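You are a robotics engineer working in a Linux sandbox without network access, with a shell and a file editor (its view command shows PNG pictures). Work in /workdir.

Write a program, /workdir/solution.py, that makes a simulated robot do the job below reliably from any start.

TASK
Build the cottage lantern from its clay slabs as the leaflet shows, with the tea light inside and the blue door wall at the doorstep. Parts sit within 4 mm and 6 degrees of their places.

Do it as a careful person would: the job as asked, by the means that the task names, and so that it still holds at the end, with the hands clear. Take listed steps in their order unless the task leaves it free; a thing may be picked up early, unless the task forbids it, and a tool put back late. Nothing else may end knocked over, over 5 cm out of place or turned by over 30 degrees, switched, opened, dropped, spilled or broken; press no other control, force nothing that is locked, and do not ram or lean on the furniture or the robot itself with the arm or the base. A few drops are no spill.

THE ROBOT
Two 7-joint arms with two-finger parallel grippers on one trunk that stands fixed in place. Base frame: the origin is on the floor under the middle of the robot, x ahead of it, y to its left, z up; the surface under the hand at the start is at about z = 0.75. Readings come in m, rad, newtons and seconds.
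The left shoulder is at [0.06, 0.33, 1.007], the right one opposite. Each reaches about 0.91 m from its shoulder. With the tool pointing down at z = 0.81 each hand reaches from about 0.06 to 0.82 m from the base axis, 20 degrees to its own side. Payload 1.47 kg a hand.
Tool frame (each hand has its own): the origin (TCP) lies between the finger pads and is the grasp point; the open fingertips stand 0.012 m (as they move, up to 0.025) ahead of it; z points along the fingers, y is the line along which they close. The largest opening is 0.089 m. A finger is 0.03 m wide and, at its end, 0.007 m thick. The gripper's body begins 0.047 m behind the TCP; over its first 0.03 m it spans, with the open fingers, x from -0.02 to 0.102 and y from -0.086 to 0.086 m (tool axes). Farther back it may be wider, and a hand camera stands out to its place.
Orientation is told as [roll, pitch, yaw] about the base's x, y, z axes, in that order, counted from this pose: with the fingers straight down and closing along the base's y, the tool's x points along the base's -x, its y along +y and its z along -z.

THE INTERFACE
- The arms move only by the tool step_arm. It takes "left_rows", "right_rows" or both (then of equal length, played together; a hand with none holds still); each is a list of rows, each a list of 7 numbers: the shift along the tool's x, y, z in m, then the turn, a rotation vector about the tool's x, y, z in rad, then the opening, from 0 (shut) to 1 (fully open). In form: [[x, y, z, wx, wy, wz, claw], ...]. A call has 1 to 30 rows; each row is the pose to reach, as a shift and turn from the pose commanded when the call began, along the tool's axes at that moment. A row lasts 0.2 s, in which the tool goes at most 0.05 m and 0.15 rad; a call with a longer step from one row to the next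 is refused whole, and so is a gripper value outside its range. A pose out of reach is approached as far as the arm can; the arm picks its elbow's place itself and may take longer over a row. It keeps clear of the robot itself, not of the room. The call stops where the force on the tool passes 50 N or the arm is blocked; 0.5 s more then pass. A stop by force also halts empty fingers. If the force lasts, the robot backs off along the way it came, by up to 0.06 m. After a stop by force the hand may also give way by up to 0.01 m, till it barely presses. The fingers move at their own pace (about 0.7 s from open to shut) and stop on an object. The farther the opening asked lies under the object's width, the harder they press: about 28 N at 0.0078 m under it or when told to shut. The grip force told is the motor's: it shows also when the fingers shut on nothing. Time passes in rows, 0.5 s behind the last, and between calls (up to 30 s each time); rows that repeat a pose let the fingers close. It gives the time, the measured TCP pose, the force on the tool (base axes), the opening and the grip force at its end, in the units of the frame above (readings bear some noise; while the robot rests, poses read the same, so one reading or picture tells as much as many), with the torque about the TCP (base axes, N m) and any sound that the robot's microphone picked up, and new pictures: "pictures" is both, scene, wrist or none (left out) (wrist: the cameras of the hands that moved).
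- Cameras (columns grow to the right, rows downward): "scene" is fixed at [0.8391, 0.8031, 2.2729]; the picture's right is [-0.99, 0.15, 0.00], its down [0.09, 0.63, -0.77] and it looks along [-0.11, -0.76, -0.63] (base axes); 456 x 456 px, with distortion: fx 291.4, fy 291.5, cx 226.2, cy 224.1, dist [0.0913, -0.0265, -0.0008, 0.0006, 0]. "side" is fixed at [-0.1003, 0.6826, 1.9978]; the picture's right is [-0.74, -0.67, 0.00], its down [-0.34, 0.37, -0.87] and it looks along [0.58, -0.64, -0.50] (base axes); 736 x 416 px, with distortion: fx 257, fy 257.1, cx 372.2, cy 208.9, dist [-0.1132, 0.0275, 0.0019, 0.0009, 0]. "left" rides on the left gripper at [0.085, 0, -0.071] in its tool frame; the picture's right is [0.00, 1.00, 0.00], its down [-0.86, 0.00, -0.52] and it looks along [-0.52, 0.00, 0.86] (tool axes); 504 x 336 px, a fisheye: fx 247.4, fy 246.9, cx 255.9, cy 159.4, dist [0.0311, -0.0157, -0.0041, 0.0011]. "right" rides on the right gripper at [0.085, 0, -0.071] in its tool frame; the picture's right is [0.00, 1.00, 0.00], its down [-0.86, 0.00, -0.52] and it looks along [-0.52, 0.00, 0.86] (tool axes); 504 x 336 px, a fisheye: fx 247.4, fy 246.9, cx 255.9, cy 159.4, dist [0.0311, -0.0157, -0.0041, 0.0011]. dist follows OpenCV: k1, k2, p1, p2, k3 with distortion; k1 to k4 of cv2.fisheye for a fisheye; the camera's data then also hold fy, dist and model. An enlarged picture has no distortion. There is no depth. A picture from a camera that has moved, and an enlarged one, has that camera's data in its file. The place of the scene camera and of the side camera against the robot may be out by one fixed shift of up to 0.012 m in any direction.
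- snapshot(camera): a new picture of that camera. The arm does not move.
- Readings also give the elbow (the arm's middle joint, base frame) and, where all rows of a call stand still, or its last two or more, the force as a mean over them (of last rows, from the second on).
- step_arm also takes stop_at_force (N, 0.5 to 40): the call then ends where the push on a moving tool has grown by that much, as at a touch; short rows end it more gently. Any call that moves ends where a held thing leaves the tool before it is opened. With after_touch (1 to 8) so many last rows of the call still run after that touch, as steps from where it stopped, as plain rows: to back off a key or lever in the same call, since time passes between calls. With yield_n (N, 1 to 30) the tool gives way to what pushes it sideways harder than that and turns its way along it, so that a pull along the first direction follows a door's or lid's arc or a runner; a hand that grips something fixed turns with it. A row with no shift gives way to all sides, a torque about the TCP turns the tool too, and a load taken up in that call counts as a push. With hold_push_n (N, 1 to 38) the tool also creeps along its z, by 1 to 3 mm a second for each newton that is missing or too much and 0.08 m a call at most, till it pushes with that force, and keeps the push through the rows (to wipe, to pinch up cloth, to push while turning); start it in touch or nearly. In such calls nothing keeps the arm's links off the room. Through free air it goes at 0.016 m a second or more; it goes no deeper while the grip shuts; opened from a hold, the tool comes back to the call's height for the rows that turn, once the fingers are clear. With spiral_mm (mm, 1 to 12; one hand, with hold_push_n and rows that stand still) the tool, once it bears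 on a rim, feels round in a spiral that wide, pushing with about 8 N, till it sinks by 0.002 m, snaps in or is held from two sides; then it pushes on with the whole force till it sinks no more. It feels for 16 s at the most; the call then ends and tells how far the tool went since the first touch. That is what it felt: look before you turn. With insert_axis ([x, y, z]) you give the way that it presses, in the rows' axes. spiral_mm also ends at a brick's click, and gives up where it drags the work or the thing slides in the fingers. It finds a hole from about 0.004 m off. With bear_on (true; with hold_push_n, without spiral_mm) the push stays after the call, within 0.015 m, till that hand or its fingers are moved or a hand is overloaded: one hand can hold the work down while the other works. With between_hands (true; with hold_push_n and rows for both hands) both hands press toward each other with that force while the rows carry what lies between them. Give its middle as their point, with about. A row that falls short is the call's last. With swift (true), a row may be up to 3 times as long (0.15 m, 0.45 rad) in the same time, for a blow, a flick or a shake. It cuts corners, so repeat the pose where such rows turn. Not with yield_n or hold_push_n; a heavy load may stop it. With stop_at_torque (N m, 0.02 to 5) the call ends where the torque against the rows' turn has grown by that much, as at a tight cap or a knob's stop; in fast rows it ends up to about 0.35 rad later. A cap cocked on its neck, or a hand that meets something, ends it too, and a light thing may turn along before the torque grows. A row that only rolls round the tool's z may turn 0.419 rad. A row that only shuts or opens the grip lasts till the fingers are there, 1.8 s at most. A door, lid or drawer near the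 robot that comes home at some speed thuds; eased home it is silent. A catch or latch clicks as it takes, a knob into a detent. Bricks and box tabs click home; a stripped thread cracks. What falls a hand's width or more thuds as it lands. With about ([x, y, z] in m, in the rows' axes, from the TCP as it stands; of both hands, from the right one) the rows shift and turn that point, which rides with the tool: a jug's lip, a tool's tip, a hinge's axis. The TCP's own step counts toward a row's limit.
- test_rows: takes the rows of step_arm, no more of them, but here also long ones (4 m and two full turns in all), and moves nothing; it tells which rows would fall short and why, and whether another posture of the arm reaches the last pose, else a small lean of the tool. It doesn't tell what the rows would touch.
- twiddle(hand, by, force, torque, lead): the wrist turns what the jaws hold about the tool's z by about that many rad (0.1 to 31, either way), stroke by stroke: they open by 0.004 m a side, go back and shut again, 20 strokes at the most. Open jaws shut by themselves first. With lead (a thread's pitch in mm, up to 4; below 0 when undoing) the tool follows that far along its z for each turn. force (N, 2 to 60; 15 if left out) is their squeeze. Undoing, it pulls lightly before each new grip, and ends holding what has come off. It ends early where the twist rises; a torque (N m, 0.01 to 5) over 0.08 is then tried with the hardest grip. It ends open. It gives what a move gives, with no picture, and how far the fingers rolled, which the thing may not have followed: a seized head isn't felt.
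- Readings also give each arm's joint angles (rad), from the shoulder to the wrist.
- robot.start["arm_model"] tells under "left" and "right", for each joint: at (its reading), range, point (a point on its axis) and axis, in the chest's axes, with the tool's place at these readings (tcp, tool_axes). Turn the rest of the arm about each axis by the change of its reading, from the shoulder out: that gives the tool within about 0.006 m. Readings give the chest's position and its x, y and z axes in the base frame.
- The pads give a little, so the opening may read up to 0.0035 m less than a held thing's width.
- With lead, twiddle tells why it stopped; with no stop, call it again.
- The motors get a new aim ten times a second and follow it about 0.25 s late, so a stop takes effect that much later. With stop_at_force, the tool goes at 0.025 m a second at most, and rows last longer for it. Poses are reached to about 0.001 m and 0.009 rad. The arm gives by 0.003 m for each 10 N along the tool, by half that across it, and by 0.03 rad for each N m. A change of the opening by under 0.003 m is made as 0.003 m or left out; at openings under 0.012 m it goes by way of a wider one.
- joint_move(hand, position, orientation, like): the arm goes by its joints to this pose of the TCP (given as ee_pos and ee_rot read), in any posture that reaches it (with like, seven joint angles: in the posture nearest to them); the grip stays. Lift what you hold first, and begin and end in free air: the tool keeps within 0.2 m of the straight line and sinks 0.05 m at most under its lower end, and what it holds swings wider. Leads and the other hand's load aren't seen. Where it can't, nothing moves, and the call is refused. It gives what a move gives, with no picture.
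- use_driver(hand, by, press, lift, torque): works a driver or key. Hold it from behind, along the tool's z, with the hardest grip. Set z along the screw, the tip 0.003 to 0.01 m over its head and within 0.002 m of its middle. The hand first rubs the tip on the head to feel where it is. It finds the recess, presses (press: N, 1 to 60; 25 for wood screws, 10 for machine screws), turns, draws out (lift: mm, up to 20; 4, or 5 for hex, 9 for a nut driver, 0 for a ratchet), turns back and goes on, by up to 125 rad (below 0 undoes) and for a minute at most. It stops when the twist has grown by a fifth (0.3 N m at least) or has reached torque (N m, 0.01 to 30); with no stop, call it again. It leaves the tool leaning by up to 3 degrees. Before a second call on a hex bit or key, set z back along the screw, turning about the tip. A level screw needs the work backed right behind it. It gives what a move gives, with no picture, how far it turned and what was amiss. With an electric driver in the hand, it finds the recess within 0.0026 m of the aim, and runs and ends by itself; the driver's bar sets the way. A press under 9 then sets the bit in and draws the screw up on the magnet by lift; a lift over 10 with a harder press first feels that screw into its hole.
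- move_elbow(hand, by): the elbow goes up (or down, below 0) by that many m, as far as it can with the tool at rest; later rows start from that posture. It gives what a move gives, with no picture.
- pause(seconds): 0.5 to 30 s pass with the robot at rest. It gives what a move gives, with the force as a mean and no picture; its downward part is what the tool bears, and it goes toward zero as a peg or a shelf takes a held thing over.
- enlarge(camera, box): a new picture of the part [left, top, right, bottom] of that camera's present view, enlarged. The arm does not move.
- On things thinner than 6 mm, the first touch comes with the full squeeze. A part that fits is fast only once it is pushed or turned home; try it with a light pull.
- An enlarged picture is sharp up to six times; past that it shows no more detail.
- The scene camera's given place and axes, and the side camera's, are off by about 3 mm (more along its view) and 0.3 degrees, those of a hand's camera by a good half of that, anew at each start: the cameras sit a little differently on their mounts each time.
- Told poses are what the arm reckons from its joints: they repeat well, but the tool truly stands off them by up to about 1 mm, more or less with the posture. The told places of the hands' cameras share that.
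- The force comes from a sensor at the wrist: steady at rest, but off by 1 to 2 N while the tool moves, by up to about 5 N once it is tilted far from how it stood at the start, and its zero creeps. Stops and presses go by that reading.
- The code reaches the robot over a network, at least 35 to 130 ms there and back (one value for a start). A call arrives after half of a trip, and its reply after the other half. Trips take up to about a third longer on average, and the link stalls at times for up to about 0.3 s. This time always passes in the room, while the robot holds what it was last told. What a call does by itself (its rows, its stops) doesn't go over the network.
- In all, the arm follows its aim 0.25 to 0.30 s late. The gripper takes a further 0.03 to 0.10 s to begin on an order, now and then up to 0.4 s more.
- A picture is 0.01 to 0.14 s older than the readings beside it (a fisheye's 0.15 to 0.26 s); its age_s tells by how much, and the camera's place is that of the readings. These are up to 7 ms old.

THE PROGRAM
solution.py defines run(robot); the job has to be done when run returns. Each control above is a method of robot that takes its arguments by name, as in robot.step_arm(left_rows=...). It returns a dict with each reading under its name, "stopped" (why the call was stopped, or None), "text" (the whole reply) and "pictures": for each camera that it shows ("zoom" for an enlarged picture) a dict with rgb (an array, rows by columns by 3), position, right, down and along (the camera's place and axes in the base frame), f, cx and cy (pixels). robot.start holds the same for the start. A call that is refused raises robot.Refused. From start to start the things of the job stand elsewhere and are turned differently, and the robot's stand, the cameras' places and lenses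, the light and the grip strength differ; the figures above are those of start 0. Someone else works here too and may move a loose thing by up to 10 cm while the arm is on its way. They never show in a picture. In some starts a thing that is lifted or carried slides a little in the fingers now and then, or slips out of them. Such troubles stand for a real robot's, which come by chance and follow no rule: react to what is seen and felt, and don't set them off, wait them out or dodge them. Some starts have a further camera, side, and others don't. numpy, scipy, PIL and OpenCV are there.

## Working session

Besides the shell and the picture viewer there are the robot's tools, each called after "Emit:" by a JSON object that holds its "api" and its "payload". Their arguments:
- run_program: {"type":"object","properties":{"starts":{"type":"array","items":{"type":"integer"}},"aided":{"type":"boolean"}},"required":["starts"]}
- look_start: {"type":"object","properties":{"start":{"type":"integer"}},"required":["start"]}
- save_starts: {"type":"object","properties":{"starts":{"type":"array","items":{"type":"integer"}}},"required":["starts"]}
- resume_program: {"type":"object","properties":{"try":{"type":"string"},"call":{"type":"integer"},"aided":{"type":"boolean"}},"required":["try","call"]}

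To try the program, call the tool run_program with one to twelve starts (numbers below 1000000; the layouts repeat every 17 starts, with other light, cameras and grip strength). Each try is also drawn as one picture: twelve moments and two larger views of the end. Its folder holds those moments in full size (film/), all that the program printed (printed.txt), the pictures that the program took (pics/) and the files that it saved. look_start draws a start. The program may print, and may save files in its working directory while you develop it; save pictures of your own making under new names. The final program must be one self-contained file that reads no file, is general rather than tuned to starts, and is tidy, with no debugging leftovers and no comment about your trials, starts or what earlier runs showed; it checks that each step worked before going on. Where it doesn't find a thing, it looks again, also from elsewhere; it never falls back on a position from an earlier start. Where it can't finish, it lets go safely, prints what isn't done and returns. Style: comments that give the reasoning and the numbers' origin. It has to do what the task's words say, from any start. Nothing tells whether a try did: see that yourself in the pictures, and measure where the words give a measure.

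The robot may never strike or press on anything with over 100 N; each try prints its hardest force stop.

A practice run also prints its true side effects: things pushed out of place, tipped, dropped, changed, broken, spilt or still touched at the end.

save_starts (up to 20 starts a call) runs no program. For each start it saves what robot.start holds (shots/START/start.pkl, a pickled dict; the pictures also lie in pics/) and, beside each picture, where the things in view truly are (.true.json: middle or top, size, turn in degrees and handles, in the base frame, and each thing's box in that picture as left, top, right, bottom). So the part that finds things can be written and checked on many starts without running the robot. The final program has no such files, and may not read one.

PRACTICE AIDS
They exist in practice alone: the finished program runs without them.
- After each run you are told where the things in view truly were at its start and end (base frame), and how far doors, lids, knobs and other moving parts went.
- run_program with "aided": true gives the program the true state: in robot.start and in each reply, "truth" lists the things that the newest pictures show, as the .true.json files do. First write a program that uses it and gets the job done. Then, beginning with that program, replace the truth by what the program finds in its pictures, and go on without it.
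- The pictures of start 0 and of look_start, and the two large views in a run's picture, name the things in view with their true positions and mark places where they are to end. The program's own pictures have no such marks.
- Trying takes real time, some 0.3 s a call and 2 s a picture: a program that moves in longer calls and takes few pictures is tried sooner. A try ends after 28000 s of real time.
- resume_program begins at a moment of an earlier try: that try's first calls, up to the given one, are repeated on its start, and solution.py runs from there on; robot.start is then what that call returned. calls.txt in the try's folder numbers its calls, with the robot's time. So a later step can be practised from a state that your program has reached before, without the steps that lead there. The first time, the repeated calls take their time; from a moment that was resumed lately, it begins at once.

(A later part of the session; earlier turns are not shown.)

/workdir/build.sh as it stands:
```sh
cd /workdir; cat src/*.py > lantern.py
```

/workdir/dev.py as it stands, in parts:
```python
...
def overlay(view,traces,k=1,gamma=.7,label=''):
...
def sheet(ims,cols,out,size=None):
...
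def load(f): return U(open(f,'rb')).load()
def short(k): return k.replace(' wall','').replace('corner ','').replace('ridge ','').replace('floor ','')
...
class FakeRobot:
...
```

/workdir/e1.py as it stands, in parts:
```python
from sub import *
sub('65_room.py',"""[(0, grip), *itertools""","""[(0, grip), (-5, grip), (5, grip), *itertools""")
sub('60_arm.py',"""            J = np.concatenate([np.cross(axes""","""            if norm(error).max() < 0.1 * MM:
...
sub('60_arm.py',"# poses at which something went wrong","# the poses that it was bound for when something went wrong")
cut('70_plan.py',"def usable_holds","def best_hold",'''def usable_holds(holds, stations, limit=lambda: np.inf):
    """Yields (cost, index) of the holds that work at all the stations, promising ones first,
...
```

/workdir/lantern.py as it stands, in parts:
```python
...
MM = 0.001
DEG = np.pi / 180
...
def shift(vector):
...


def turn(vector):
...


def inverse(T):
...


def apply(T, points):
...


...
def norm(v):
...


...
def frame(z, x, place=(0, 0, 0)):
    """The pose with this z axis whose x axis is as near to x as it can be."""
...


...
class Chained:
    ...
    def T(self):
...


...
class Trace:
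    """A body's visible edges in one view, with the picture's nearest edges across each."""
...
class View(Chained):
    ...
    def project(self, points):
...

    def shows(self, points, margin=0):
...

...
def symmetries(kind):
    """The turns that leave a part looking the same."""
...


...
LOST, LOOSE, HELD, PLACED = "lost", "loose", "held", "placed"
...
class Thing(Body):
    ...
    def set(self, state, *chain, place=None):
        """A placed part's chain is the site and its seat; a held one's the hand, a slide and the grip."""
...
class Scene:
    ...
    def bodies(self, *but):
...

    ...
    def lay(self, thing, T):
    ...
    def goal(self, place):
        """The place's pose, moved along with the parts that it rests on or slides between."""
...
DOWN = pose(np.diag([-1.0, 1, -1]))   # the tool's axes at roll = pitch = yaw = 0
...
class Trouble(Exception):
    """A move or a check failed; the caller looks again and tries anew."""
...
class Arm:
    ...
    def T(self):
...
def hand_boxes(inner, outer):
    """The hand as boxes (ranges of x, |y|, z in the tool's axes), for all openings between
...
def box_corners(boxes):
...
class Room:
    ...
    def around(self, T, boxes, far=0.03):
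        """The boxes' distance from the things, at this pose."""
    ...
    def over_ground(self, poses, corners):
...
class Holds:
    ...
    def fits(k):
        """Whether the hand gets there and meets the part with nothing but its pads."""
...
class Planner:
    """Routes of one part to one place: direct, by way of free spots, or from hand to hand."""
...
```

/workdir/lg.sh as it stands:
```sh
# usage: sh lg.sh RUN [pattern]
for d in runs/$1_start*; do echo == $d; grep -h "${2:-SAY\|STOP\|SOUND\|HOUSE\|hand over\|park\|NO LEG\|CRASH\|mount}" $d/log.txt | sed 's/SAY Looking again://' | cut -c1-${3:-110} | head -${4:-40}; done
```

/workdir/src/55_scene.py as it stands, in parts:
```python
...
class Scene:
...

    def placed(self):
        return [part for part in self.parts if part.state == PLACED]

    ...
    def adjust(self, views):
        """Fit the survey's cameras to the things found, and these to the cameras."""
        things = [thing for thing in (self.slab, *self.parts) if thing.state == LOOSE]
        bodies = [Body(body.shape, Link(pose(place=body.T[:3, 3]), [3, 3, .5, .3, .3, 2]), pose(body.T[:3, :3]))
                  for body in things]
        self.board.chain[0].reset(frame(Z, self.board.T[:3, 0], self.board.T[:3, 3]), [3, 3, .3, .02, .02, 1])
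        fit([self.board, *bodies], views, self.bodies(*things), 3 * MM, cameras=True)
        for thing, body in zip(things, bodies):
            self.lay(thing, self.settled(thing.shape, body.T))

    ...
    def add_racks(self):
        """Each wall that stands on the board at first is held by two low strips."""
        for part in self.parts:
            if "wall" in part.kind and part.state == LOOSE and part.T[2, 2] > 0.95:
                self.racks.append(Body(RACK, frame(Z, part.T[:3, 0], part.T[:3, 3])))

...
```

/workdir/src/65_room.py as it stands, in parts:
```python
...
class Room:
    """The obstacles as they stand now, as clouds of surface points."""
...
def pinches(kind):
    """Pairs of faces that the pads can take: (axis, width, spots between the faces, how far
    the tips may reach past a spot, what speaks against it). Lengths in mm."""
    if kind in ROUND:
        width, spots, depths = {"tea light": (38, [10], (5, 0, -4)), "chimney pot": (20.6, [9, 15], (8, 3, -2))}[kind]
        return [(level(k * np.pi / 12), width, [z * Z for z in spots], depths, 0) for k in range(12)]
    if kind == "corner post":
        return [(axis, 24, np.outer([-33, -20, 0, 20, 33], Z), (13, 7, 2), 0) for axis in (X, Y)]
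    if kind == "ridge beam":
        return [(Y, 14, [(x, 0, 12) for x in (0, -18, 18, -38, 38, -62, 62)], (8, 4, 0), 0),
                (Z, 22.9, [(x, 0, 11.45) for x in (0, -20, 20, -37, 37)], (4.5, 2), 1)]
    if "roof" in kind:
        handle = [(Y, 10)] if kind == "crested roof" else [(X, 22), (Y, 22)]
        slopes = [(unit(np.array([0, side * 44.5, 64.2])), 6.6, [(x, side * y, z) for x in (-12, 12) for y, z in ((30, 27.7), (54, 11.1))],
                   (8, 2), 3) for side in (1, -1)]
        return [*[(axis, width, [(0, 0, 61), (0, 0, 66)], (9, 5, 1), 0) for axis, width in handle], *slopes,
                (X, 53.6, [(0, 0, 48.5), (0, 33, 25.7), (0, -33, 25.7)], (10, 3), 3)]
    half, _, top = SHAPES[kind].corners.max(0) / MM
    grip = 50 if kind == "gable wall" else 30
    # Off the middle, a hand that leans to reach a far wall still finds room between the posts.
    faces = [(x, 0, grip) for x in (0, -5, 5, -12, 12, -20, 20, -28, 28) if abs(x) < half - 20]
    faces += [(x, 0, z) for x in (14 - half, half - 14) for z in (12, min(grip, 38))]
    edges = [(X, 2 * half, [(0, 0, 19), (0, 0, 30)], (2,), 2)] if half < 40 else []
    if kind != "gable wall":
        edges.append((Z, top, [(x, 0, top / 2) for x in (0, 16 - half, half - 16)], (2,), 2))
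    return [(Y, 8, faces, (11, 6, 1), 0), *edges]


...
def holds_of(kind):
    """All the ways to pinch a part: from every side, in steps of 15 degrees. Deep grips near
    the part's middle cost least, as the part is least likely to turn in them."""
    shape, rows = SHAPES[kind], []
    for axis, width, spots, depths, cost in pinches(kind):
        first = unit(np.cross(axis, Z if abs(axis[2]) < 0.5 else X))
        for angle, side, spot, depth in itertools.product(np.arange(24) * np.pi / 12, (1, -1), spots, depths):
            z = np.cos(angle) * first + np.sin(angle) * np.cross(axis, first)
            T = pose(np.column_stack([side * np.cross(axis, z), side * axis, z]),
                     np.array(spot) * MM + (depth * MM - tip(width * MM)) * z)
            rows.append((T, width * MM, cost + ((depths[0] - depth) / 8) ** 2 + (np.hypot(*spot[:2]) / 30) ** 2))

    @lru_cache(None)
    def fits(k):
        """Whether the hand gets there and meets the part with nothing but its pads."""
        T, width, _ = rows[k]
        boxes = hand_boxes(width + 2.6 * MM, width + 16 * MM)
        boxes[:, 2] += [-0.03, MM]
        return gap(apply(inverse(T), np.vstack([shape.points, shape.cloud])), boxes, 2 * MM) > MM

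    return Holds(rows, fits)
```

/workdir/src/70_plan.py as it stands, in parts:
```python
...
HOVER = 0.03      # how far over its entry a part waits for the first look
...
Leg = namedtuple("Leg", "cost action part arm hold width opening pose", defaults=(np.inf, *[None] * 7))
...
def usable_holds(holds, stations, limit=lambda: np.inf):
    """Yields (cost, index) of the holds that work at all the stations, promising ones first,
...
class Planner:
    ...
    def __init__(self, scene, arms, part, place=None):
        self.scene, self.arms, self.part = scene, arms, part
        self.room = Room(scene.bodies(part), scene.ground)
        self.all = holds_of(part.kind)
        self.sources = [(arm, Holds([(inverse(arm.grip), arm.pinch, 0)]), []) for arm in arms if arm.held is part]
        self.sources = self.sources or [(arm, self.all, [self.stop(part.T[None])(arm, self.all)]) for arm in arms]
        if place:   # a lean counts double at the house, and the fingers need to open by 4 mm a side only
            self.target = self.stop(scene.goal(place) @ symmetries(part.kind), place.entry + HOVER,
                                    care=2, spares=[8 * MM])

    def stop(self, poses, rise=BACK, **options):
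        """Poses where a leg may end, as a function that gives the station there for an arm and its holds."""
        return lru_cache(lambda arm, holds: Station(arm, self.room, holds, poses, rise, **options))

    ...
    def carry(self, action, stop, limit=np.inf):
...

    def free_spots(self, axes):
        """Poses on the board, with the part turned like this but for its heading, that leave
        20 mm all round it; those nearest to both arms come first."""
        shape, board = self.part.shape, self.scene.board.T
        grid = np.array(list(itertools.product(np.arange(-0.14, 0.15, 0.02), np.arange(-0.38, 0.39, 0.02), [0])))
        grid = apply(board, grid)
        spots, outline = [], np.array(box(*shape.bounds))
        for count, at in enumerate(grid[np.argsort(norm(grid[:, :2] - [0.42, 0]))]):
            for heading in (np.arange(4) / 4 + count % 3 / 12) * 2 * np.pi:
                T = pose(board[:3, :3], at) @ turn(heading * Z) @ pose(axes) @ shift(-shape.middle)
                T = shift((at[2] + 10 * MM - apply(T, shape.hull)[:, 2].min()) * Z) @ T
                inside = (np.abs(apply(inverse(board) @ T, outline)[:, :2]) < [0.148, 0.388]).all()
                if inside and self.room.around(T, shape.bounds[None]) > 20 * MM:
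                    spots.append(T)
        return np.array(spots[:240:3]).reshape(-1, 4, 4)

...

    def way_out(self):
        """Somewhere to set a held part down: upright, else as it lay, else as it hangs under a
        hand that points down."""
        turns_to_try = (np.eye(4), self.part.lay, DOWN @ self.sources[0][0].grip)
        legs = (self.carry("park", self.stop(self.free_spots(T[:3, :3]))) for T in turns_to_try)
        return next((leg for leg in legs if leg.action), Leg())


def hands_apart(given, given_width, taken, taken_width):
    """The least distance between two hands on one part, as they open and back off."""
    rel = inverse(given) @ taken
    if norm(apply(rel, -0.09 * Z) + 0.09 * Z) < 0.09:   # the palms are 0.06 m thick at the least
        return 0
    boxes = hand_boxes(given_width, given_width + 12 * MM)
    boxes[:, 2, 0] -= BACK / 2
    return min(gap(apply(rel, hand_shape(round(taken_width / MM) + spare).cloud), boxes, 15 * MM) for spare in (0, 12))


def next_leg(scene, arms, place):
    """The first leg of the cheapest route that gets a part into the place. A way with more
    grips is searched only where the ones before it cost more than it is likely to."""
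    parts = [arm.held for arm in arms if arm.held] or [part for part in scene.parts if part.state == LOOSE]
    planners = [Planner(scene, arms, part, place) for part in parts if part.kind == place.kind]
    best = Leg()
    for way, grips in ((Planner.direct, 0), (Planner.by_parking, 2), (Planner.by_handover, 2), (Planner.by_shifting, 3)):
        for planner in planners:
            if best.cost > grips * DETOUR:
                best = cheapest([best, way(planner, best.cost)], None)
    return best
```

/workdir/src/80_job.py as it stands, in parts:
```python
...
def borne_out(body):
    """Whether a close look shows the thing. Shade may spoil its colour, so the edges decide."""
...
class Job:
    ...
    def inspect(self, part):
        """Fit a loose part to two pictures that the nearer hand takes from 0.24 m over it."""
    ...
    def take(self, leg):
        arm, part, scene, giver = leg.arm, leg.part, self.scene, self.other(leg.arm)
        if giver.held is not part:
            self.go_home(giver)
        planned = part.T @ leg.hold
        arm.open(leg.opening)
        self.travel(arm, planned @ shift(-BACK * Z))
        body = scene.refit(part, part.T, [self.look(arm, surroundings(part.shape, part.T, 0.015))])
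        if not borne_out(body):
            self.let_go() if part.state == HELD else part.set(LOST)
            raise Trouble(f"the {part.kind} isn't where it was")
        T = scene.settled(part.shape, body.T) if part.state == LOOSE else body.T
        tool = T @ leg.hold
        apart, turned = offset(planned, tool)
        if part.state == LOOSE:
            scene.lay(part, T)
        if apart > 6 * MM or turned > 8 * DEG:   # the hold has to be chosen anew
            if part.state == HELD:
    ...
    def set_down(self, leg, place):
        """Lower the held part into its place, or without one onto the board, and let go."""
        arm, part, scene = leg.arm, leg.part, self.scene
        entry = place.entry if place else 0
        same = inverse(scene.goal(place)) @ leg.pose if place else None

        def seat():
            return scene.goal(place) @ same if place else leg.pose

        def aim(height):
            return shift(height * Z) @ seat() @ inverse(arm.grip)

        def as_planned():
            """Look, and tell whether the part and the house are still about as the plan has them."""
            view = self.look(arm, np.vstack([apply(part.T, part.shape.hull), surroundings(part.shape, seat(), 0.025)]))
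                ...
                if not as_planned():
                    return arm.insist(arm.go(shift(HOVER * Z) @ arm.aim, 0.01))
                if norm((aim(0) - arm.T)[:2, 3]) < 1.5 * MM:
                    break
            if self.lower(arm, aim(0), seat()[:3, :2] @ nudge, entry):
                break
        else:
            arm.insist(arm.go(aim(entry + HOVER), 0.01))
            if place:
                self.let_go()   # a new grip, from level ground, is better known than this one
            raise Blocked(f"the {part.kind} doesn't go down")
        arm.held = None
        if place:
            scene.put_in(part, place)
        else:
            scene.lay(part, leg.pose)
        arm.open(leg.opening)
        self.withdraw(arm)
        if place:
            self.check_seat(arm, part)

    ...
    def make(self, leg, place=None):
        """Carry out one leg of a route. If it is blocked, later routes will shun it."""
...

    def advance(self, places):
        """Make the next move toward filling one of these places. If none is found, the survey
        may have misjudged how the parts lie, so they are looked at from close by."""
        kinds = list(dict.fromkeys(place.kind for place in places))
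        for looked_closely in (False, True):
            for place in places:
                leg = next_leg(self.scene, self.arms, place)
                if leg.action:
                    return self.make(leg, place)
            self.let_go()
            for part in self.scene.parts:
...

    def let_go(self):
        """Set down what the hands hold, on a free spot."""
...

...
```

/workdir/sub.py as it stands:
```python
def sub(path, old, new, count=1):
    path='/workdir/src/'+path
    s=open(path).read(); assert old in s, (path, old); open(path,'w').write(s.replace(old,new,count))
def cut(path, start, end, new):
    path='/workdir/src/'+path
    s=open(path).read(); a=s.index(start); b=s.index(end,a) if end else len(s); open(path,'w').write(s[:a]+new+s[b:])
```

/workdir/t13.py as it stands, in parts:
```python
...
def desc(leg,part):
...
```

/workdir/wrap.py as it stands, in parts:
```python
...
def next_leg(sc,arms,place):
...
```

Emit:
{"api": "run_program", "payload": {"starts": [17,23,21,30], "aided": true}}

```text
start 17: the program ran to its end; ended at 894 s after 451 calls; force stops 0; side effects: none; picture: runs/022_start17/film.png
truly, at the start (base frame, m): green floor slab middle [0.62, -0.076, 0.773], turned -90.0 degrees; battery tea light middle [0.481, -0.153, 0.778], turned 165.0 degrees; brown corner post middle [0.532, -0.466, 0.806], turned -31.0 degrees; brown corner post middle [0.397, -0.199, 0.796], turned 54.0 degrees; brown corner post middle [0.535, -0.21, 0.806], turned -40.0 degrees; brown corner post middle [0.718, -0.551, 0.762], turned -7.0 degrees; door wall middle [0.537, 0.119, 0.779], turned -90.0 degrees; long grey wall middle [0.467, 0.12, 0.779], turned -90.0 degrees; short grey wall middle [0.467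, 0.25, 0.779], turned -90.0 degrees; short grey wall middle [0.537, 0.249, 0.779], turned -90.0 degrees; window wall middle [0.607, 0.119, 0.779], turned -90.0 degrees; window wall middle [0.677, 0.118, 0.779], turned -90.0 degrees; gable wall middle [0.607, 0.249, 0.795], turned -90.0 degrees; gable wall middle [0.677, 0.248, 0.795], turned -90.0 degrees; ridge beam middle [0.445, -0.033, 0.778], turned -56.0 degrees; crested roof piece middle [0.655, -0.236, 0.795], turned -90.0 degrees
truly, at the end (base frame, m): green floor slab middle [0.621, -0.076, 0.773], turned -90.0 degrees; battery tea light middle [0.621, -0.076, 0.796], turned -157.0 degrees; brown corner post middle [0.579, -0.014, 0.812], turned 90.0 degrees; brown corner post middle [0.663, -0.014, 0.812], turned 0.0 degrees; brown corner post middle [0.662, -0.138, 0.812], turned -90.0 degrees; brown corner post middle [0.578, -0.138, 0.812], turned 180.0 degrees; door wall middle [0.579, -0.076, 0.801], turned -90.0 degrees; long grey wall middle [0.485, 0.11, 0.77], turned -87.0 degrees; short grey wall middle [0.621, -0.138, 0.801], turned 0.0 degrees; short grey wall middle [0.621, -0.015, 0.801], turned 180.0 degrees; window wall middle [0.607, 0.119, 0.779], turned -90.0 degrees; window wall middle [0.677, 0.118, 0.779], turned -90.0 degrees; gable wall middle [0.607, 0.249, 0.795], turned -90.0 degrees; gable wall middle [0.677, 0.248, 0.795], turned -90.0 degrees; ridge beam middle [0.445, -0.033, 0.778], turned -56.0 degrees; crested roof piece middle [0.655, -0.236, 0.795], turned -90.0 degrees
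[33] Looking again: DROP tea light
[171] Looking again: DROP long grey
[201] Looking again: DROP short grey
[294] Looking again: no way is found to get the long grey wall into place
[318] Looking again: no way is found to get the long grey wall into place
[340] Looking again: no way is found to get the long grey wall into place
[362] Looking again: no way is found to get the long grey wall into place
[384] Looking again: no way is found to get the long grey wall into place
[406] Looking again: no way is found to get the long grey wall into place
[428] Looking again: no way is found to get the long grey wall into place
[450] Looking again: no way is found to get the long grey wall into place
[451] Not done, not in place: long grey wall, window wall, window wall, gable wall, gable wall, ridge beam, crested roof, crested roof, chimney roof, chimney pot
calls 451 sim 894 real 642

start 23: the program ran to its end; ended at 1115 s after 615 calls; force stops 0; side effects: none; picture: runs/022_start23/film.png
truly, at the start (base frame, m): green floor slab middle [0.632, -0.03, 0.773], turned -90.0 degrees; battery tea light middle [0.488, -0.17, 0.778], turned 171.0 degrees; brown corner post middle [0.556, -0.256, 0.806], turned 134.0 degrees; brown corner post middle [0.411, -0.113, 0.796], turned 125.0 degrees; brown corner post middle [0.625, -0.505, 0.762], turned -14.0 degrees; brown corner post middle [0.413, -0.284, 0.796], turned 0.0 degrees; door wall middle [0.546, 0.164, 0.779], turned -90.0 degrees; long grey wall middle [0.476, 0.164, 0.779], turned -90.0 degrees; short grey wall middle [0.475, 0.294, 0.779], turned -90.0 degrees; short grey wall middle [0.545, 0.294, 0.779], turned -90.0 degrees; window wall middle [0.616, 0.165, 0.779], turned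 -90.0 degrees; window wall middle [0.686, 0.165, 0.779], turned -90.0 degrees; gable wall middle [0.615, 0.295, 0.795], turned -90.0 degrees; gable wall middle [0.685, 0.295, 0.795], turned -90.0 degrees; ridge beam middle [0.527, 0.002, 0.778], turned -94.0 degrees; crested roof piece middle [0.668, -0.216, 0.795], turned -179.0 degrees
truly, at the end (base frame, m): green floor slab middle [0.633, -0.03, 0.773], turned -90.0 degrees; battery tea light middle [0.633, -0.03, 0.796], turned -145.0 degrees; brown corner post middle [0.675, 0.032, 0.812], turned 0.0 degrees; brown corner post middle [0.675, -0.092, 0.812], turned -90.0 degrees; brown corner post middle [0.59, 0.032, 0.812], turned -180.0 degrees; brown corner post middle [0.591, -0.093, 0.812], turned -179.0 degrees; door wall middle [0.591, -0.031, 0.801], turned 90.0 degrees; long grey wall middle [0.675, -0.029, 0.801], turned 90.0 degrees; short grey wall middle [0.633, -0.092, 0.801], turned -180.0 degrees; short grey wall middle [0.633, 0.032, 0.801], turned -180.0 degrees; window wall middle [0.591, -0.03, 0.839], turned 90.0 degrees; window wall middle [0.675, -0.03, 0.839], turned -91.0 degrees; gable wall middle [0.634, 0.032, 0.855], turned -180.0 degrees; gable wall middle [0.634, -0.092, 0.855], turned 0.0 degrees; ridge beam middle [0.634, -0.029, 0.891], turned -90.0 degrees; crested roof piece middle [0.634, -0.085, 0.887], turned -90.0 degrees
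[156] Looking again: DROP long grey
[224] Looking again: DROP door
[268] Looking again: no way is found to get the long grey wall into place
[291] Looking again: no way is found to get the long grey wall into place
[319] Looking again: no way is found to get the long grey wall into place
[342] Looking again: no way is found to get the long grey wall into place
[364] Looking again: no way is found to get the long grey wall into place
[498] Looking again: DROP beam
[615] The lantern is built.
calls 615 sim 1115 real 737

start 21: the program ran to its end; ended at 493 s after 252 calls; force stops 0; side effects: none; picture: runs/022_start21/film.png
truly, at the start (base frame, m): green floor slab middle [0.632, 0.006, 0.773], turned -91.0 degrees; battery tea light middle [0.487, -0.161, 0.778], turned -15.0 degrees; brown corner post middle [0.762, 0.135, 0.806], turned 41.0 degrees; brown corner post middle [0.557, -0.398, 0.796], turned -12.0 degrees; brown corner post middle [0.486, -0.321, 0.806], turned 78.0 degrees; brown corner post middle [0.489, -0.007, 0.806], turned -179.0 degrees; door wall middle [0.6, 0.225, 0.779], turned -90.0 degrees; long grey wall middle [0.53, 0.225, 0.779], turned -90.0 degrees; short grey wall middle [0.53, 0.355, 0.779], turned -90.0 degrees; short grey wall middle [0.6, 0.355, 0.779], turned -90.0 degrees; window wall middle [0.67, 0.225, 0.779], turned -90.0 degrees; window wall middle [0.74, 0.225, 0.779], turned -90.0 degrees; gable wall middle [0.67, 0.355, 0.795], turned -90.0 degrees; gable wall middle [0.74, 0.355, 0.795], turned -90.0 degrees; ridge beam middle [0.487, 0.126, 0.778], turned -98.0 degrees; crested roof piece middle [0.72, -0.13, 0.795], turned -90.0 degrees
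truly, at the end (base frame, m): green floor slab middle [0.632, 0.006, 0.773], turned -91.0 degrees; battery tea light middle [0.632, 0.006, 0.796], turned 33.0 degrees; brown corner post middle [0.675, 0.068, 0.812], turned -1.0 degrees; brown corner post middle [0.673, -0.056, 0.812], turned -91.0 degrees; brown corner post middle [0.591, 0.068, 0.812], turned 89.0 degrees; brown corner post middle [0.153, -0.128, 0.058], turned -172.0 degrees; door wall middle [0.6, 0.225, 0.779], turned -90.0 degrees; long grey wall middle [0.53, 0.225, 0.779], turned -90.0 degrees; short grey wall middle [0.53, 0.355, 0.779], turned -90.0 degrees; short grey wall middle [0.6, 0.355, 0.779], turned -90.0 degrees; window wall middle [0.67, 0.225, 0.779], turned -90.0 degrees; window wall middle [0.74, 0.225, 0.779], turned -90.0 degrees; gable wall middle [0.67, 0.355, 0.795], turned -90.0 degrees; gable wall middle [0.74, 0.355, 0.795], turned -90.0 degrees; ridge beam middle [0.487, 0.126, 0.778], turned -98.0 degrees; crested roof piece middle [0.72, -0.13, 0.795], turned -90.0 degrees
[50] Looking again: DROP post
[124] Looking again: no way is found to get the corner post into place
[143] Looking again: no way is found to get the corner post into place
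[161] Looking again: no way is found to get the corner post into place
[179] Looking again: no way is found to get the corner post into place
[197] Looking again: no way is found to get the corner post into place
[215] Looking again: no way is found to get the corner post into place
[233] Looking again: no way is found to get the corner post into place
[251] Looking again: no way is found to get the corner post into place
[252] Not done, not in place: corner post, door wall, long grey wall, short grey wall, short grey wall, window wall, window wall, gable wall, gable wall, ridge beam, crested roof, crested roof, chimney roof, chimney pot
calls 252 sim 493 real 393

start 30: the program ran to its end; ended at 1187 s after 623 calls; force stops 0; side effects: none; picture: runs/022_start30/film.png
truly, at the start (base frame, m): green floor slab middle [0.621, 0.007, 0.773], turned -91.0 degrees; battery tea light middle [0.44, -0.252, 0.778], turned -174.0 degrees; brown corner post middle [0.493, -0.273, 0.806], turned -166.0 degrees; brown corner post middle [0.514, 0.036, 0.806], turned -131.0 degrees; brown corner post middle [0.45, -0.333, 0.806], turned -115.0 degrees; brown corner post middle [0.69, -0.315, 0.806], turned -61.0 degrees; door wall middle [0.539, 0.203, 0.779], turned -91.0 degrees; long grey wall middle [0.469, 0.204, 0.779], turned -91.0 degrees; short grey wall middle [0.47, 0.334, 0.779], turned -91.0 degrees; short grey wall middle [0.54, 0.333, 0.779], turned -91.0 degrees; window wall middle [0.609, 0.202, 0.779], turned -91.0 degrees; window wall middle [0.679, 0.201, 0.779], turned -91.0 degrees; gable wall middle [0.61, 0.332, 0.795], turned -91.0 degrees; gable wall middle [0.68, 0.331, 0.795], turned -91.0 degrees; ridge beam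 middle [0.471, 0.009, 0.778], turned -91.0 degrees; crested roof piece middle [0.654, -0.154, 0.795], turned -91.0 degrees
truly, at the end (base frame, m): green floor slab middle [0.621, 0.007, 0.773], turned -91.0 degrees; battery tea light middle [0.621, 0.008, 0.796], turned -117.0 degrees; brown corner post middle [0.578, -0.054, 0.812], turned 179.0 degrees; brown corner post middle [0.664, 0.068, 0.812], turned -1.0 degrees; brown corner post middle [0.58, 0.069, 0.812], turned 89.0 degrees; brown corner post middle [0.663, -0.056, 0.812], turned -91.0 degrees; door wall middle [0.579, 0.007, 0.801], turned -91.0 degrees; long grey wall middle [0.664, 0.006, 0.801], turned -91.0 degrees; short grey wall middle [0.623, 0.069, 0.801], turned 0.0 degrees; short grey wall middle [0.621, -0.056, 0.801], turned 179.0 degrees; window wall middle [0.664, 0.006, 0.839], turned -91.0 degrees; window wall middle [0.58, 0.008, 0.839], turned 89.0 degrees; gable wall middle [0.621, -0.055, 0.855], turned -1.0 degrees; gable wall middle [0.623, 0.069, 0.855], turned -1.0 degrees; ridge beam middle [0.622, 0.007, 0.891], turned 89.0 degrees; crested roof piece middle [0.621, -0.048, 0.887], turned 89.0 degrees
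[135] Looking again: DROP long grey
[242] Looking again: the long grey wall isn't where it was
[304] Looking again: DROP window
[409] Looking again: DROP beam
[437] Looking again: the ridge beam has slipped out of the fingers
[519] Looking again: the chimney roof has slipped out of the fingers
[568] Looking again: DROP chimney pot
[623] The lantern is built.
calls 623 sim 1187 real 801
```

```bash
cd /workdir; sh lg.sh 022 "mount\|hand over\|park\|CRASH\|STOP" 100 14; grep -h "stock" runs/022_start17/log.txt | tail -2| cut -c1-200; grep -h "stock" runs/022_start23/log.txt | sed -n '2,4p;8,9p'| cut -c1-200; cat > crop.py <<'E'
from dev import *
# crop.py RUN N x y : survey pictures round a spot, with the scene's overlay
ims=[]
for a in sys.argv[1:]:
    r,n,x,y=a.split(',');_,vs=load(f'runs/{r}/{n}stock.pkl');sc=load(f'runs/{r}/{n}scene.pkl');P=np.array([int(x),int(y),770])*MM
    vs=sorted([v for v in vs if v.shows(P,40)],key=lambda v:norm(v.T[:3,3]-P))[:3];B=sc.bodies()
    for v in vs:
        tr=[Trace(b,v,[*B,*v.hiders],MM) for b in B];im=overlay(v,[t for t in tr if len(t.points)],k=2,gamma=.9)
        u=np.clip(v.project(P)[0].astype(int),75,v.size-75)*2;ims.append(im[u[1]-150:u[1]+150,u[0]-150:u[0]+150])
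sheet(ims,3,'v/a.png')
E
ls runs/022_start17/*scene.pkl | tail -1;  python3 crop.py 022_start17,312,485,110 022_start23,286,490,160
```

```text
== runs/022_start17
[3] mount right [ 0.3 -1.   0.8]
[14] mount left [-1.2  2.  -2. ]
[135] post hand over:l c6.7 t45 w24 at [ 435.   23. 1020.] 1s
[140] post hand over:l c6.6 t52 w24 at [ 442.   23. 1022.] 1s
[247] short grey hand over:r c6.2 t44 w8 at [ 440.  -16. 1018.] 2s
== runs/022_start21
[3] mount right [ 1.2 -0.7 -0.7]
[14] mount left [-1.6  0.3 -1.6]
== runs/022_start23
[3] mount right [-1.4 -0.9 -1.6]
[14] mount left [-2.7 -1.3  3.6]
[121] post hand over:l c5.8 t45 w24 at [ 449.   21. 1023.] 1s
[126] post hand over:l c5.9 t52 w24 at [ 450.   24. 1020.] 1s
[394] long grey hand over:r c6.8 t49 w8 at [ 448.  -18. 1016.] 2s
== runs/022_start30
[3] mount right [-2.   1.1  1.2]
[14] mount left [-2.3  0.1  2. ]
[228] long grey hand over:l c7.0 t54 w8 at [ 437.   19. 1016.] 3s
[271] long grey hand over:l c7.0 t54 w8 at [ 438.   19. 1016.] 2s
[437] STOP step_arm stopped in row 8 (left hand): the held thing left the tool; the commanded pose i
[519] STOP step_arm stopped in row 7 (right hand): the held thing left the tool; the commanded pose 
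[596] chimney pot park:r c18.6 t15 w21 at [ 495. -143.  792.] 24s
[424] stock med 0.8 beam:err0/5d chimney roof@[ 635 -414  801]t0 crested roof@[ 655 -326  795]t0 long grey:err1/42d short grey:err2/179d chimney pot@[ 537 -386  771]t0
[446] stock med 1.0 chimney roof@[ 635 -414  800]t0 crested roof@[ 654 -327  794]t0 long grey:err1/42d short grey:err2/179d chimney pot@[ 536 -386  771]t0
[176] stock med 1.2 beam:err1/6d chimney roof@[ 670 -370  800]t0 crested roof@[ 513 -392  795]t0 long grey:err2/6d post:err1/179d chimney pot@[ 765 -267  761]t0
[244] stock med 1.7 beam:err1/6d chimney roof@[ 670 -371  800]t0 crested roof@[ 513 -392  794]t0 long grey:err3/7d post:err2/180d chimney pot@[ 765 -268  761]t0
[287] stock med 1.0 chimney roof@[ 670 -371  801]t0 crested roof@[ 513 -392  795]t1 long grey:err2/7d post:err1/180d chimney pot@[ 765 -268  761]t0
[382] stock med 1.1 chimney roof@[ 669 -371  800]t0 crested roof@[ 512 -393  795]t0 post:err1/180d chimney pot@[ 765 -268  761]t0
[519] stock med 0.9 chimney roof@[ 670 -370  801]t0 crested roof@[ 513 -392  795]t1 post:err1/180d chimney pot@[ 765 -267  761]t0
runs/022_start17/446scene.pklTraceback (most recent call last):
  File "/workdir/crop.py", line 5, in <module>
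    r,n,x,y=a.split(',');_,vs=load(f'runs/{r}/{n}stock.pkl');sc=load(f'runs/{r}/{n}scene.pkl');P=np.array([int(x),int(y),770])*MM
                              ~~~~^^^^^^^^^^^^^^^^^^^^^^^^^^
  File "/workdir/dev.py", line 83, in load
    def load(f): return U(open(f,'rb')).load()
                          ~~~~^^^^^^^^
FileNotFoundError: [Errno 2] No such file or directory: 'runs/022_start17/312stock.pkl'
```

```bash
cd /workdir; python3 crop.py 022_start17,446,485,110 022_start23,287,490,160; awk -F'[][]' '$2>=222 && $2<=243' runs/022_start30/log.txt | cut -c1-120
```

```text
[224]   refit s0.91 c0.41 moved 2.7 6.3d [-0.1 -1.   1.2]
[228] long grey hand over:l c7.0 t54 w8 at [ 437.   19. 1016.] 3s
[233]   refit s0.67 c-0.29 moved 2.7 3.2d [-1.5  1.8 -0.3]
[237]   line h1.00 0.6 0.0d s0.00/0 held 0.4 0.1 0.1d s0.84
[239]   line h1.00 0.0 -0.0d s0.00/0 held 0.5 0.1 0.1d s0.72
[240]   lower long grey 1 nudge [0. 0.] to [-0.2 -0.2  0.8] F [-0.  0.  1.] 
[242] SAY Looking again: the long grey wall isn't where it was
```

View /workdir/v/a.png

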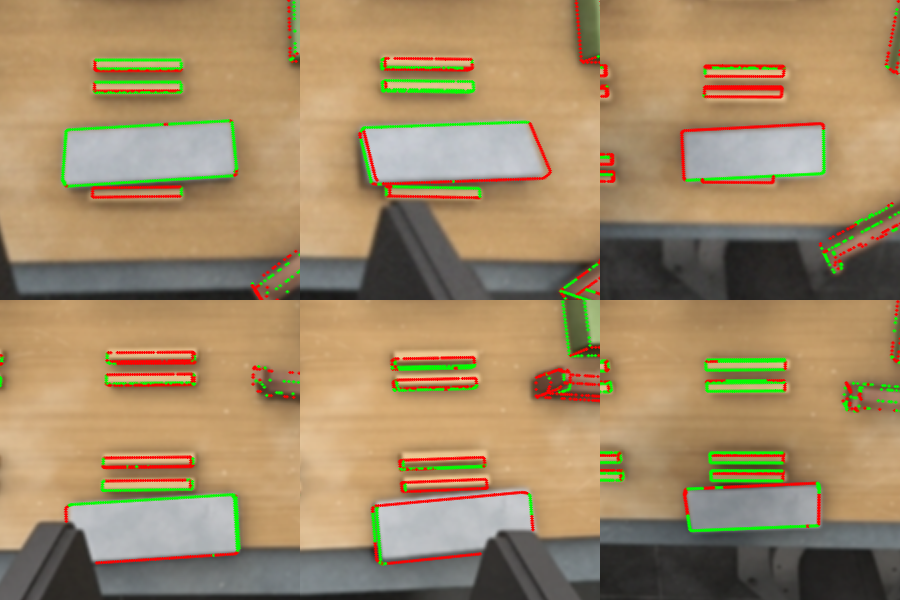

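```bash
cd /workdir; python3 - <<'E'
from sub import *
sub('65_room.py','''    edges = [(X, 2 * half, [(0, 0, 19), (0, 0, 30)], (2,), 2)] if half < 40 else []
    if kind != "gable wall":
        edges.append((Z, top, [(x, 0, top / 2) for x in (0, 16 - half, half - 16)], (2,), 2))
''','''    # A wall that has fallen over is taken by its edges, at an end if the rack is in the way.
    edges = [(X, 2 * half, [(0, 0, z) for z in (10, 19, 28, 40) if z < top - 9], (2, 0, -1), 2)] if half < 40 else []
    if kind != "gable wall":
        spots = [(x * half, 0, top / 2) for x in (0, -0.7, 0.7, -0.87, 0.87, -1, 1)]
        edges.append((Z, top, spots, (2, 0, -1), 2))
''')
sub('65_room.py','cost + ((depths[0] - depth) / 8) ** 2 +','cost + ((depths[0] - depth) / (depths[0] - depths[-1])) ** 2 +')
sub('80_job.py','''        if not borne_out(body):
            self.let_go()''','''        if not (borne_out(body) or part.state == HELD and body.support > 0.5):
            self.let_go()''')
E
sh build.sh; cat > t32.py <<'E'
from t13 import *
rng=np.random.default_rng(int(sys.argv[1]))
def rest(sc,p,R,across,along,yaw):
    best=None;room=Room(sc.racks,sc.ground)
    for a in np.arange(-30,30,.5):
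        T=R@shift([along,across,0])@turn(Z*yaw)@turn(X*(90+a)*DEG)@shift(-p.shape.middle)
        c=apply(T,p.shape.cloud);g=np.full(len(c),R[2,3])
        for r in sc.racks:
            l=np.abs(apply(inverse(r.T),c));g[(l[:,0]<.0285)&(l[:,1]>.0045)&(l[:,1]<.0105)]+=.006
        dz=(g-c[:,2]).max()
        if best is None or dz<best[0]: best=dz,shift(dz*Z)@T,a
    return best[1:]
for n in range(int(sys.argv[2])):
    s=rng.choice([8,12,13,14,15,16]);sc=load(f'runs/021_start{s}/020scene.pkl');job=Job(FakeRobot(s))
    kind=rng.choice(['long grey wall','window wall','door wall','short grey wall','gable wall'],p=[.3,.3,.2,.1,.1])
    for step in sc.steps:
        if any(pl.kind==kind for pl in step): break
        for pl in step: [p for p in sc.parts if p.kind==pl.kind and p.state==LOOSE][0].set(PLACED,sc.site,pl.T,place=pl)
    pl=[pl for pl in step if pl.kind==kind][0];ps=[p for p in sc.parts if p.kind==kind];p=ps[0]
    for o in ps[1:]: o.set(LOST)
    ac=rng.uniform(-.036,.036);T,a=rest(sc,p,frame(Z,p.T[:3,0],p.T[:3,3]),ac,rng.uniform(-.01,.01),rng.uniform(-.15,.15));sc.lay(p,T)
    t=time.time();leg=next_leg(sc,job.arms,pl);print(s,short(kind),round(ac*1000),a,desc(leg,p),round(time.time()-t),flush=True)
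E
python3 t32.py 1 12 > v/o1.txt & python3 t32.py 2 12 > v/o2.txt; wait; cat v/o1.txt v/o2.txt
```

```text
13 gable -26 0.0 take:l c9.6 t15 w68 2
14 window 24 -11.5 take:l c15.4 t12 w38 3
8 door 3 0.0 take:l c10.8 t0 w38 4
8 window -3 0.0 take:l c13.5 t0 w38 3
16 long grey 18 -14.0 NONE 2
12 gable 33 0.0 take:l c9.6 t0 w68 2
16 long grey 34 0.0 NONE 2
12 door 20 -15.0 NONE 2
13 window -3 0.0 take:l c11.2 t0 w38 3
8 short grey 7 0.0 take:l c10.2 t15 w68 4
14 window 18 -15.0 take:l c17.7 t15 w38 2
14 door 21 -12.0 take:l c19.2 t12 w38 3
16 long grey 23 -11.5 NONE 3
12 door -22 12.0 NONE 2
12 window -25 11.0 take:l c14.8 t11 w38 3
14 window 10 0.0 take:l c10.9 t0 w38 3
13 long grey -11 0.0 take:l c12.2 t15 w38 3
13 door -13 18.5 NONE 2
14 long grey -28 10.5 take:l c11.5 t18 w38 3
15 door 25 -11.0 NONE 2
14 window 26 -11.5 take:l c15.2 t12 w38 2
14 door 24 -12.0 NONE 2
14 window -20 13.0 take:l c16.0 t13 w38 3
13 door -3 0.0 take:l c10.5 t0 w38 3
```

```bash
cd /workdir; cat >> t32.py <<'E'
    if not leg.action and len(sys.argv)>3:
        P=Planner(sc,job.arms,p,pl);H=P.all;arm,_,(st,)=P.sources[1];b=st.bound[0]+H.cost;res=[]
        for k in np.argsort(b):
            if b[k]<np.inf and H.width[k]>.03 and H.fits(k):
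                T=st.tools[0,k];bx=hand_boxes(H.width[k],H.width[k]+8*MM);g=P.room.over_ground(T,box_corners(bx))+MM
                c=[(round(Room([o],sc.ground).around(T,bx)*1000,1),getattr(o,'kind','rack')) for o in sc.bodies(p) if norm(o.T[:3,3]-T[:3,3])<.15]
                res.append((min(g*1000,min(c)[0]),round(g*1000,1),min(c),round(st.choose(k).cost,1),(H.T[k][:3,3]*1000).round()))
        for r in sorted(res,key=lambda r:-r[0])[:3]: print('   ',r[1:])
E
python3 t32.py 1 8 d | grep -A3 NONE | cut -c1-150;  python3 t32.py 2 8 d | grep -A3 NONE| cut -c1-150
```

```text
16 long grey 18 -14.0 NONE 2
    (np.float64(3.0), (np.float32(0.2), 'door wall'), inf, array([38., 25., 19.]))
    (np.float64(3.0), (np.float32(0.2), 'door wall'), inf, array([38., 25., 19.]))
    (np.float64(3.0), (np.float32(0.2), 'door wall'), inf, array([47., 25., 19.]))
--
16 long grey 34 0.0 NONE 2
    (np.float64(2.7), (np.float32(1.8), 'door wall'), inf, array([61., 24., 19.]))
    (np.float64(2.7), (np.float32(1.8), 'door wall'), inf, array([61., 24., 19.]))
    (np.float64(1.8), (np.float32(1.7), 'door wall'), inf, array([60., 23., 19.]))
12 door 20 -15.0 NONE 2
    (np.float64(2.6), (np.float32(2.0), 'window wall'), inf, array([-54.,  25.,  19.]))
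    (np.float64(2.6), (np.float32(2.0), 'window wall'), inf, array([-54.,  25.,  19.]))
    (np.float64(2.6), (np.float32(1.8), 'window wall'), inf, array([-47.,  25.,  19.]))
16 long grey 23 -11.5 NONE 2
    (np.float64(3.5), (np.float32(1.9), 'door wall'), inf, array([-54.,  25.,  19.]))
    (np.float64(3.5), (np.float32(1.9), 'door wall'), inf, array([-54.,  25.,  19.]))
    (np.float64(3.5), (np.float32(1.6), 'door wall'), inf, array([-38.,  25.,  19.]))
12 door -22 12.0 NONE 2
    (np.float64(3.4), (np.float32(1.3), 'long grey wall'), inf, array([-38.,  25.,  19.]))
    (np.float64(3.4), (np.float32(1.3), 'long grey wall'), inf, array([-38.,  25.,  19.]))
    (np.float64(3.4), (np.float32(1.3), 'long grey wall'), inf, array([-47.,  25.,  19.]))
--
13 door -13 18.5 NONE 2
    (np.float64(0.8), (np.float32(0.4), 'long grey wall'), inf, array([-38.,  24.,  19.]))
    (np.float64(0.8), (np.float32(0.4), 'long grey wall'), inf, array([-38.,  24.,  19.]))
    (np.float64(1.8), (np.float32(0.4), 'long grey wall'), inf, array([-38.,  25.,  19.]))
--
15 door 25 -11.0 NONE 2
    (np.float64(0.3), (np.float32(2.2), 'long grey wall'), inf, array([61., 24., 19.]))
    (np.float64(0.3), (np.float32(2.2), 'long grey wall'), inf, array([61., 24., 19.]))
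    (np.float64(0.6), (np.float32(0.0), 'long grey wall'), inf, array([ 0., 22., 19.]))
```

```bash
cd /workdir; python3 - <<'E'
from sub import *
cut('70_plan.py','    def way_out(self):','\n\ndef hands_apart','''    def way_out(self):
        """Somewhere to set the part aside, with much room round it if that can be had: upright,
        else as it lay, else as it hangs under a hand that points down."""
        ways = [np.eye(4), self.part.lay, *[DOWN @ arm.grip for arm in self.arms if arm.held is self.part]]
        legs = (self.carry("park", self.stop(self.free_spots(T[:3, :3], margin))) for T in ways for margin in (0.05, 0.02))
        return next((leg for leg in legs if leg.action), Leg())
''')
sub('70_plan.py','''    def free_spots(self, axes):
        """Poses on the board, with the part turned like this but for its heading, that leave
        20 mm all round it; those nearest to both arms come first."""''','''    def free_spots(self, axes, margin=0.02):
        """Poses on the board, with the part turned like this but for its heading, that leave
        the margin all round it; those nearest to both arms come first."""''')
sub('70_plan.py','self.room.around(T, shape.bounds[None]) > 20 * MM:','self.room.around(T, shape.bounds[None], 2 * margin) > margin:')
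cut('80_job.py','    def advance(self, places):','    def let_go','''    def proceed(self, places):
        """Make the next move toward filling one of these places. Returns whether there was one."""
        for place in places:
            leg = next_leg(self.scene, self.arms, place)
            if leg.action:
                self.make(leg, place)
                return True
        return False

    def advance(self, places):
        """Proceed. If no move is found, the survey may have misjudged how the parts lie, so they
        are looked at from close by; if that doesn't help, something may be in the way."""
        if self.proceed(places):
            return
        self.let_go()
        kinds = sorted({place.kind for place in places})
        wanted = [part for part in self.scene.loose() if part.kind in kinds]
        for part in wanted:
            self.inspect(part)
        if not self.proceed(places):
            for part in wanted[:1]:
                self.make_room(part)
            raise Trouble(f"no way is found to get the {' or the '.join(kinds)} into place")

    def make_room(self, part):
        """Set the nearest loose neighbour aside, if it is within 0.04 m."""
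        def distance(other):
            return Room([other], self.scene.ground).around(part.T, part.shape.bounds[None], 0.05)

        for other in sorted(self.scene.loose(), key=distance):
            if other is not part and distance(other) < 0.04:
                leg = Planner(self.scene, self.arms, other).way_out()
                if leg.action:
                    self.make(leg)
                    return self.let_go()

''')
sub('55_scene.py','''    def placed(self):''','''    def loose(self):
        return [part for part in self.parts if part.state == LOOSE]

    def placed(self):''')
sub('70_plan.py','or [part for part in scene.parts if part.state == LOOSE]','or scene.loose()')
sub('55_scene.py','''        things = [thing for thing in (self.slab, *self.parts) if thing.state == LOOSE]
''','''        things = [self.slab, *self.loose()]
''')
sub('55_scene.py','''        for part in self.parts:
            if "wall" in part.kind and part.state == LOOSE and part''','''        for part in self.loose():
            if "wall" in part.kind and part''')
E
sh build.sh; cat > t33.py <<'E'
from dev import *
job=Job(FakeRobot(8))
def ok(x,y,yaw):
    sc=load('runs/021_start8/020scene.pkl');sc.racks=[];sc.leaflet=None
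    for p in sc.parts: p.set(LOST)
    sc.lay(sc.slab,shift([x,y,0])@turn(Z*yaw*DEG))
    for step in sc.steps:
        for pl in sorted(step,key=lambda p:-(sc.site.T@p.T)[0,3]):
            p=[p for p in sc.parts if p.kind==pl.kind and p.state==LOST][0]
            P=Planner(sc,job.arms,p,pl)
            if not any(next(usable_holds(P.all,[P.target(a,P.all)]),None) for a in job.arms): return short(pl.kind)
            p.set(PLACED,sc.site,pl.T,place=pl)
for yaw in map(int,sys.argv[1:]):
    o=[]
    for y in (-.1,-.05,0,.05):
        for x in np.arange(.62,.76,.015):
            r=ok(x,y,yaw)
            if r: break
        o.append(f"y{y}: {x:.3f} {r}")
    print(yaw,' | '.join(o),flush=True)
E
(python3 t33.py 0 15 45 > v/o1.txt &  python3 t33.py 75 90 > v/o2.txt; wait); cat v/o1.txt v/o2.txt
```

```text
0 y-0.1: 0.680 short grey | y-0.05: 0.665 short grey | y0: 0.650 short grey | y0.05: 0.665 short grey
15 y-0.1: 0.665 short grey | y-0.05: 0.650 short grey | y0: 0.680 short grey | y0.05: 0.695 short grey
45 y-0.1: 0.680 short grey | y-0.05: 0.695 short grey | y0: 0.725 short grey | y0.05: 0.740 short grey
75 y-0.1: 0.740 short grey | y-0.05: 0.740 door | y0: 0.725 door | y0.05: 0.710 door
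90 y-0.1: 0.725 door | y-0.05: 0.710 door | y0: 0.695 door | y0.05: 0.710 door
```

```bash
cd /workdir; python3 - <<'E'
from sub import *
cut('70_plan.py','        if place:   # a lean counts double','    def stop(self','''        if place:
            # At the limit of reach the hand must lean so far that it can't follow a wall down
            # between the posts; then it lets the wall slide down the last of its grooves.
            # A lean counts double at the house, and the fingers need to open by 4 mm a side only.
            short = np.repeat([0, 10 * MM, 20 * MM] if "wall" in part.kind else [0], len(symmetries(part.kind)))
            poses = [shift(height * Z) @ scene.goal(place) @ same
                     for height, same in zip(short, itertools.cycle(symmetries(part.kind)))]
            self.target = self.stop(np.array(poses), place.entry + HOVER, care=2, spares=[8 * MM],
                                    extra=short[:, None] / MM)

''')
sub('80_job.py','''        entry = place.entry if place else 0
        same = inverse(scene.goal(place)) @ leg.pose if place else None
''','''        same = inverse(scene.goal(place)) @ leg.pose if place else None
        entry = place.entry - same[2, 3] if place else 0
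''')
E
sh build.sh; (python3 t33.py 0 15 > v/o1.txt &  python3 t33.py 45 90 > v/o2.txt; wait); cat v/o1.txt v/o2.txt
```

```text
0 y-0.1: 0.695 short grey | y-0.05: 0.680 short grey | y0: 0.665 short grey | y0.05: 0.680 short grey
15 y-0.1: 0.665 short grey | y-0.05: 0.695 short grey | y0: 0.710 short grey | y0.05: 0.725 short grey
45 y-0.1: 0.740 short grey | y-0.05: 0.755 short grey | y0: 0.755 None | y0.05: 0.755 None
90 y-0.1: 0.725 door | y-0.05: 0.725 door | y0: 0.710 door | y0.05: 0.725 door
```

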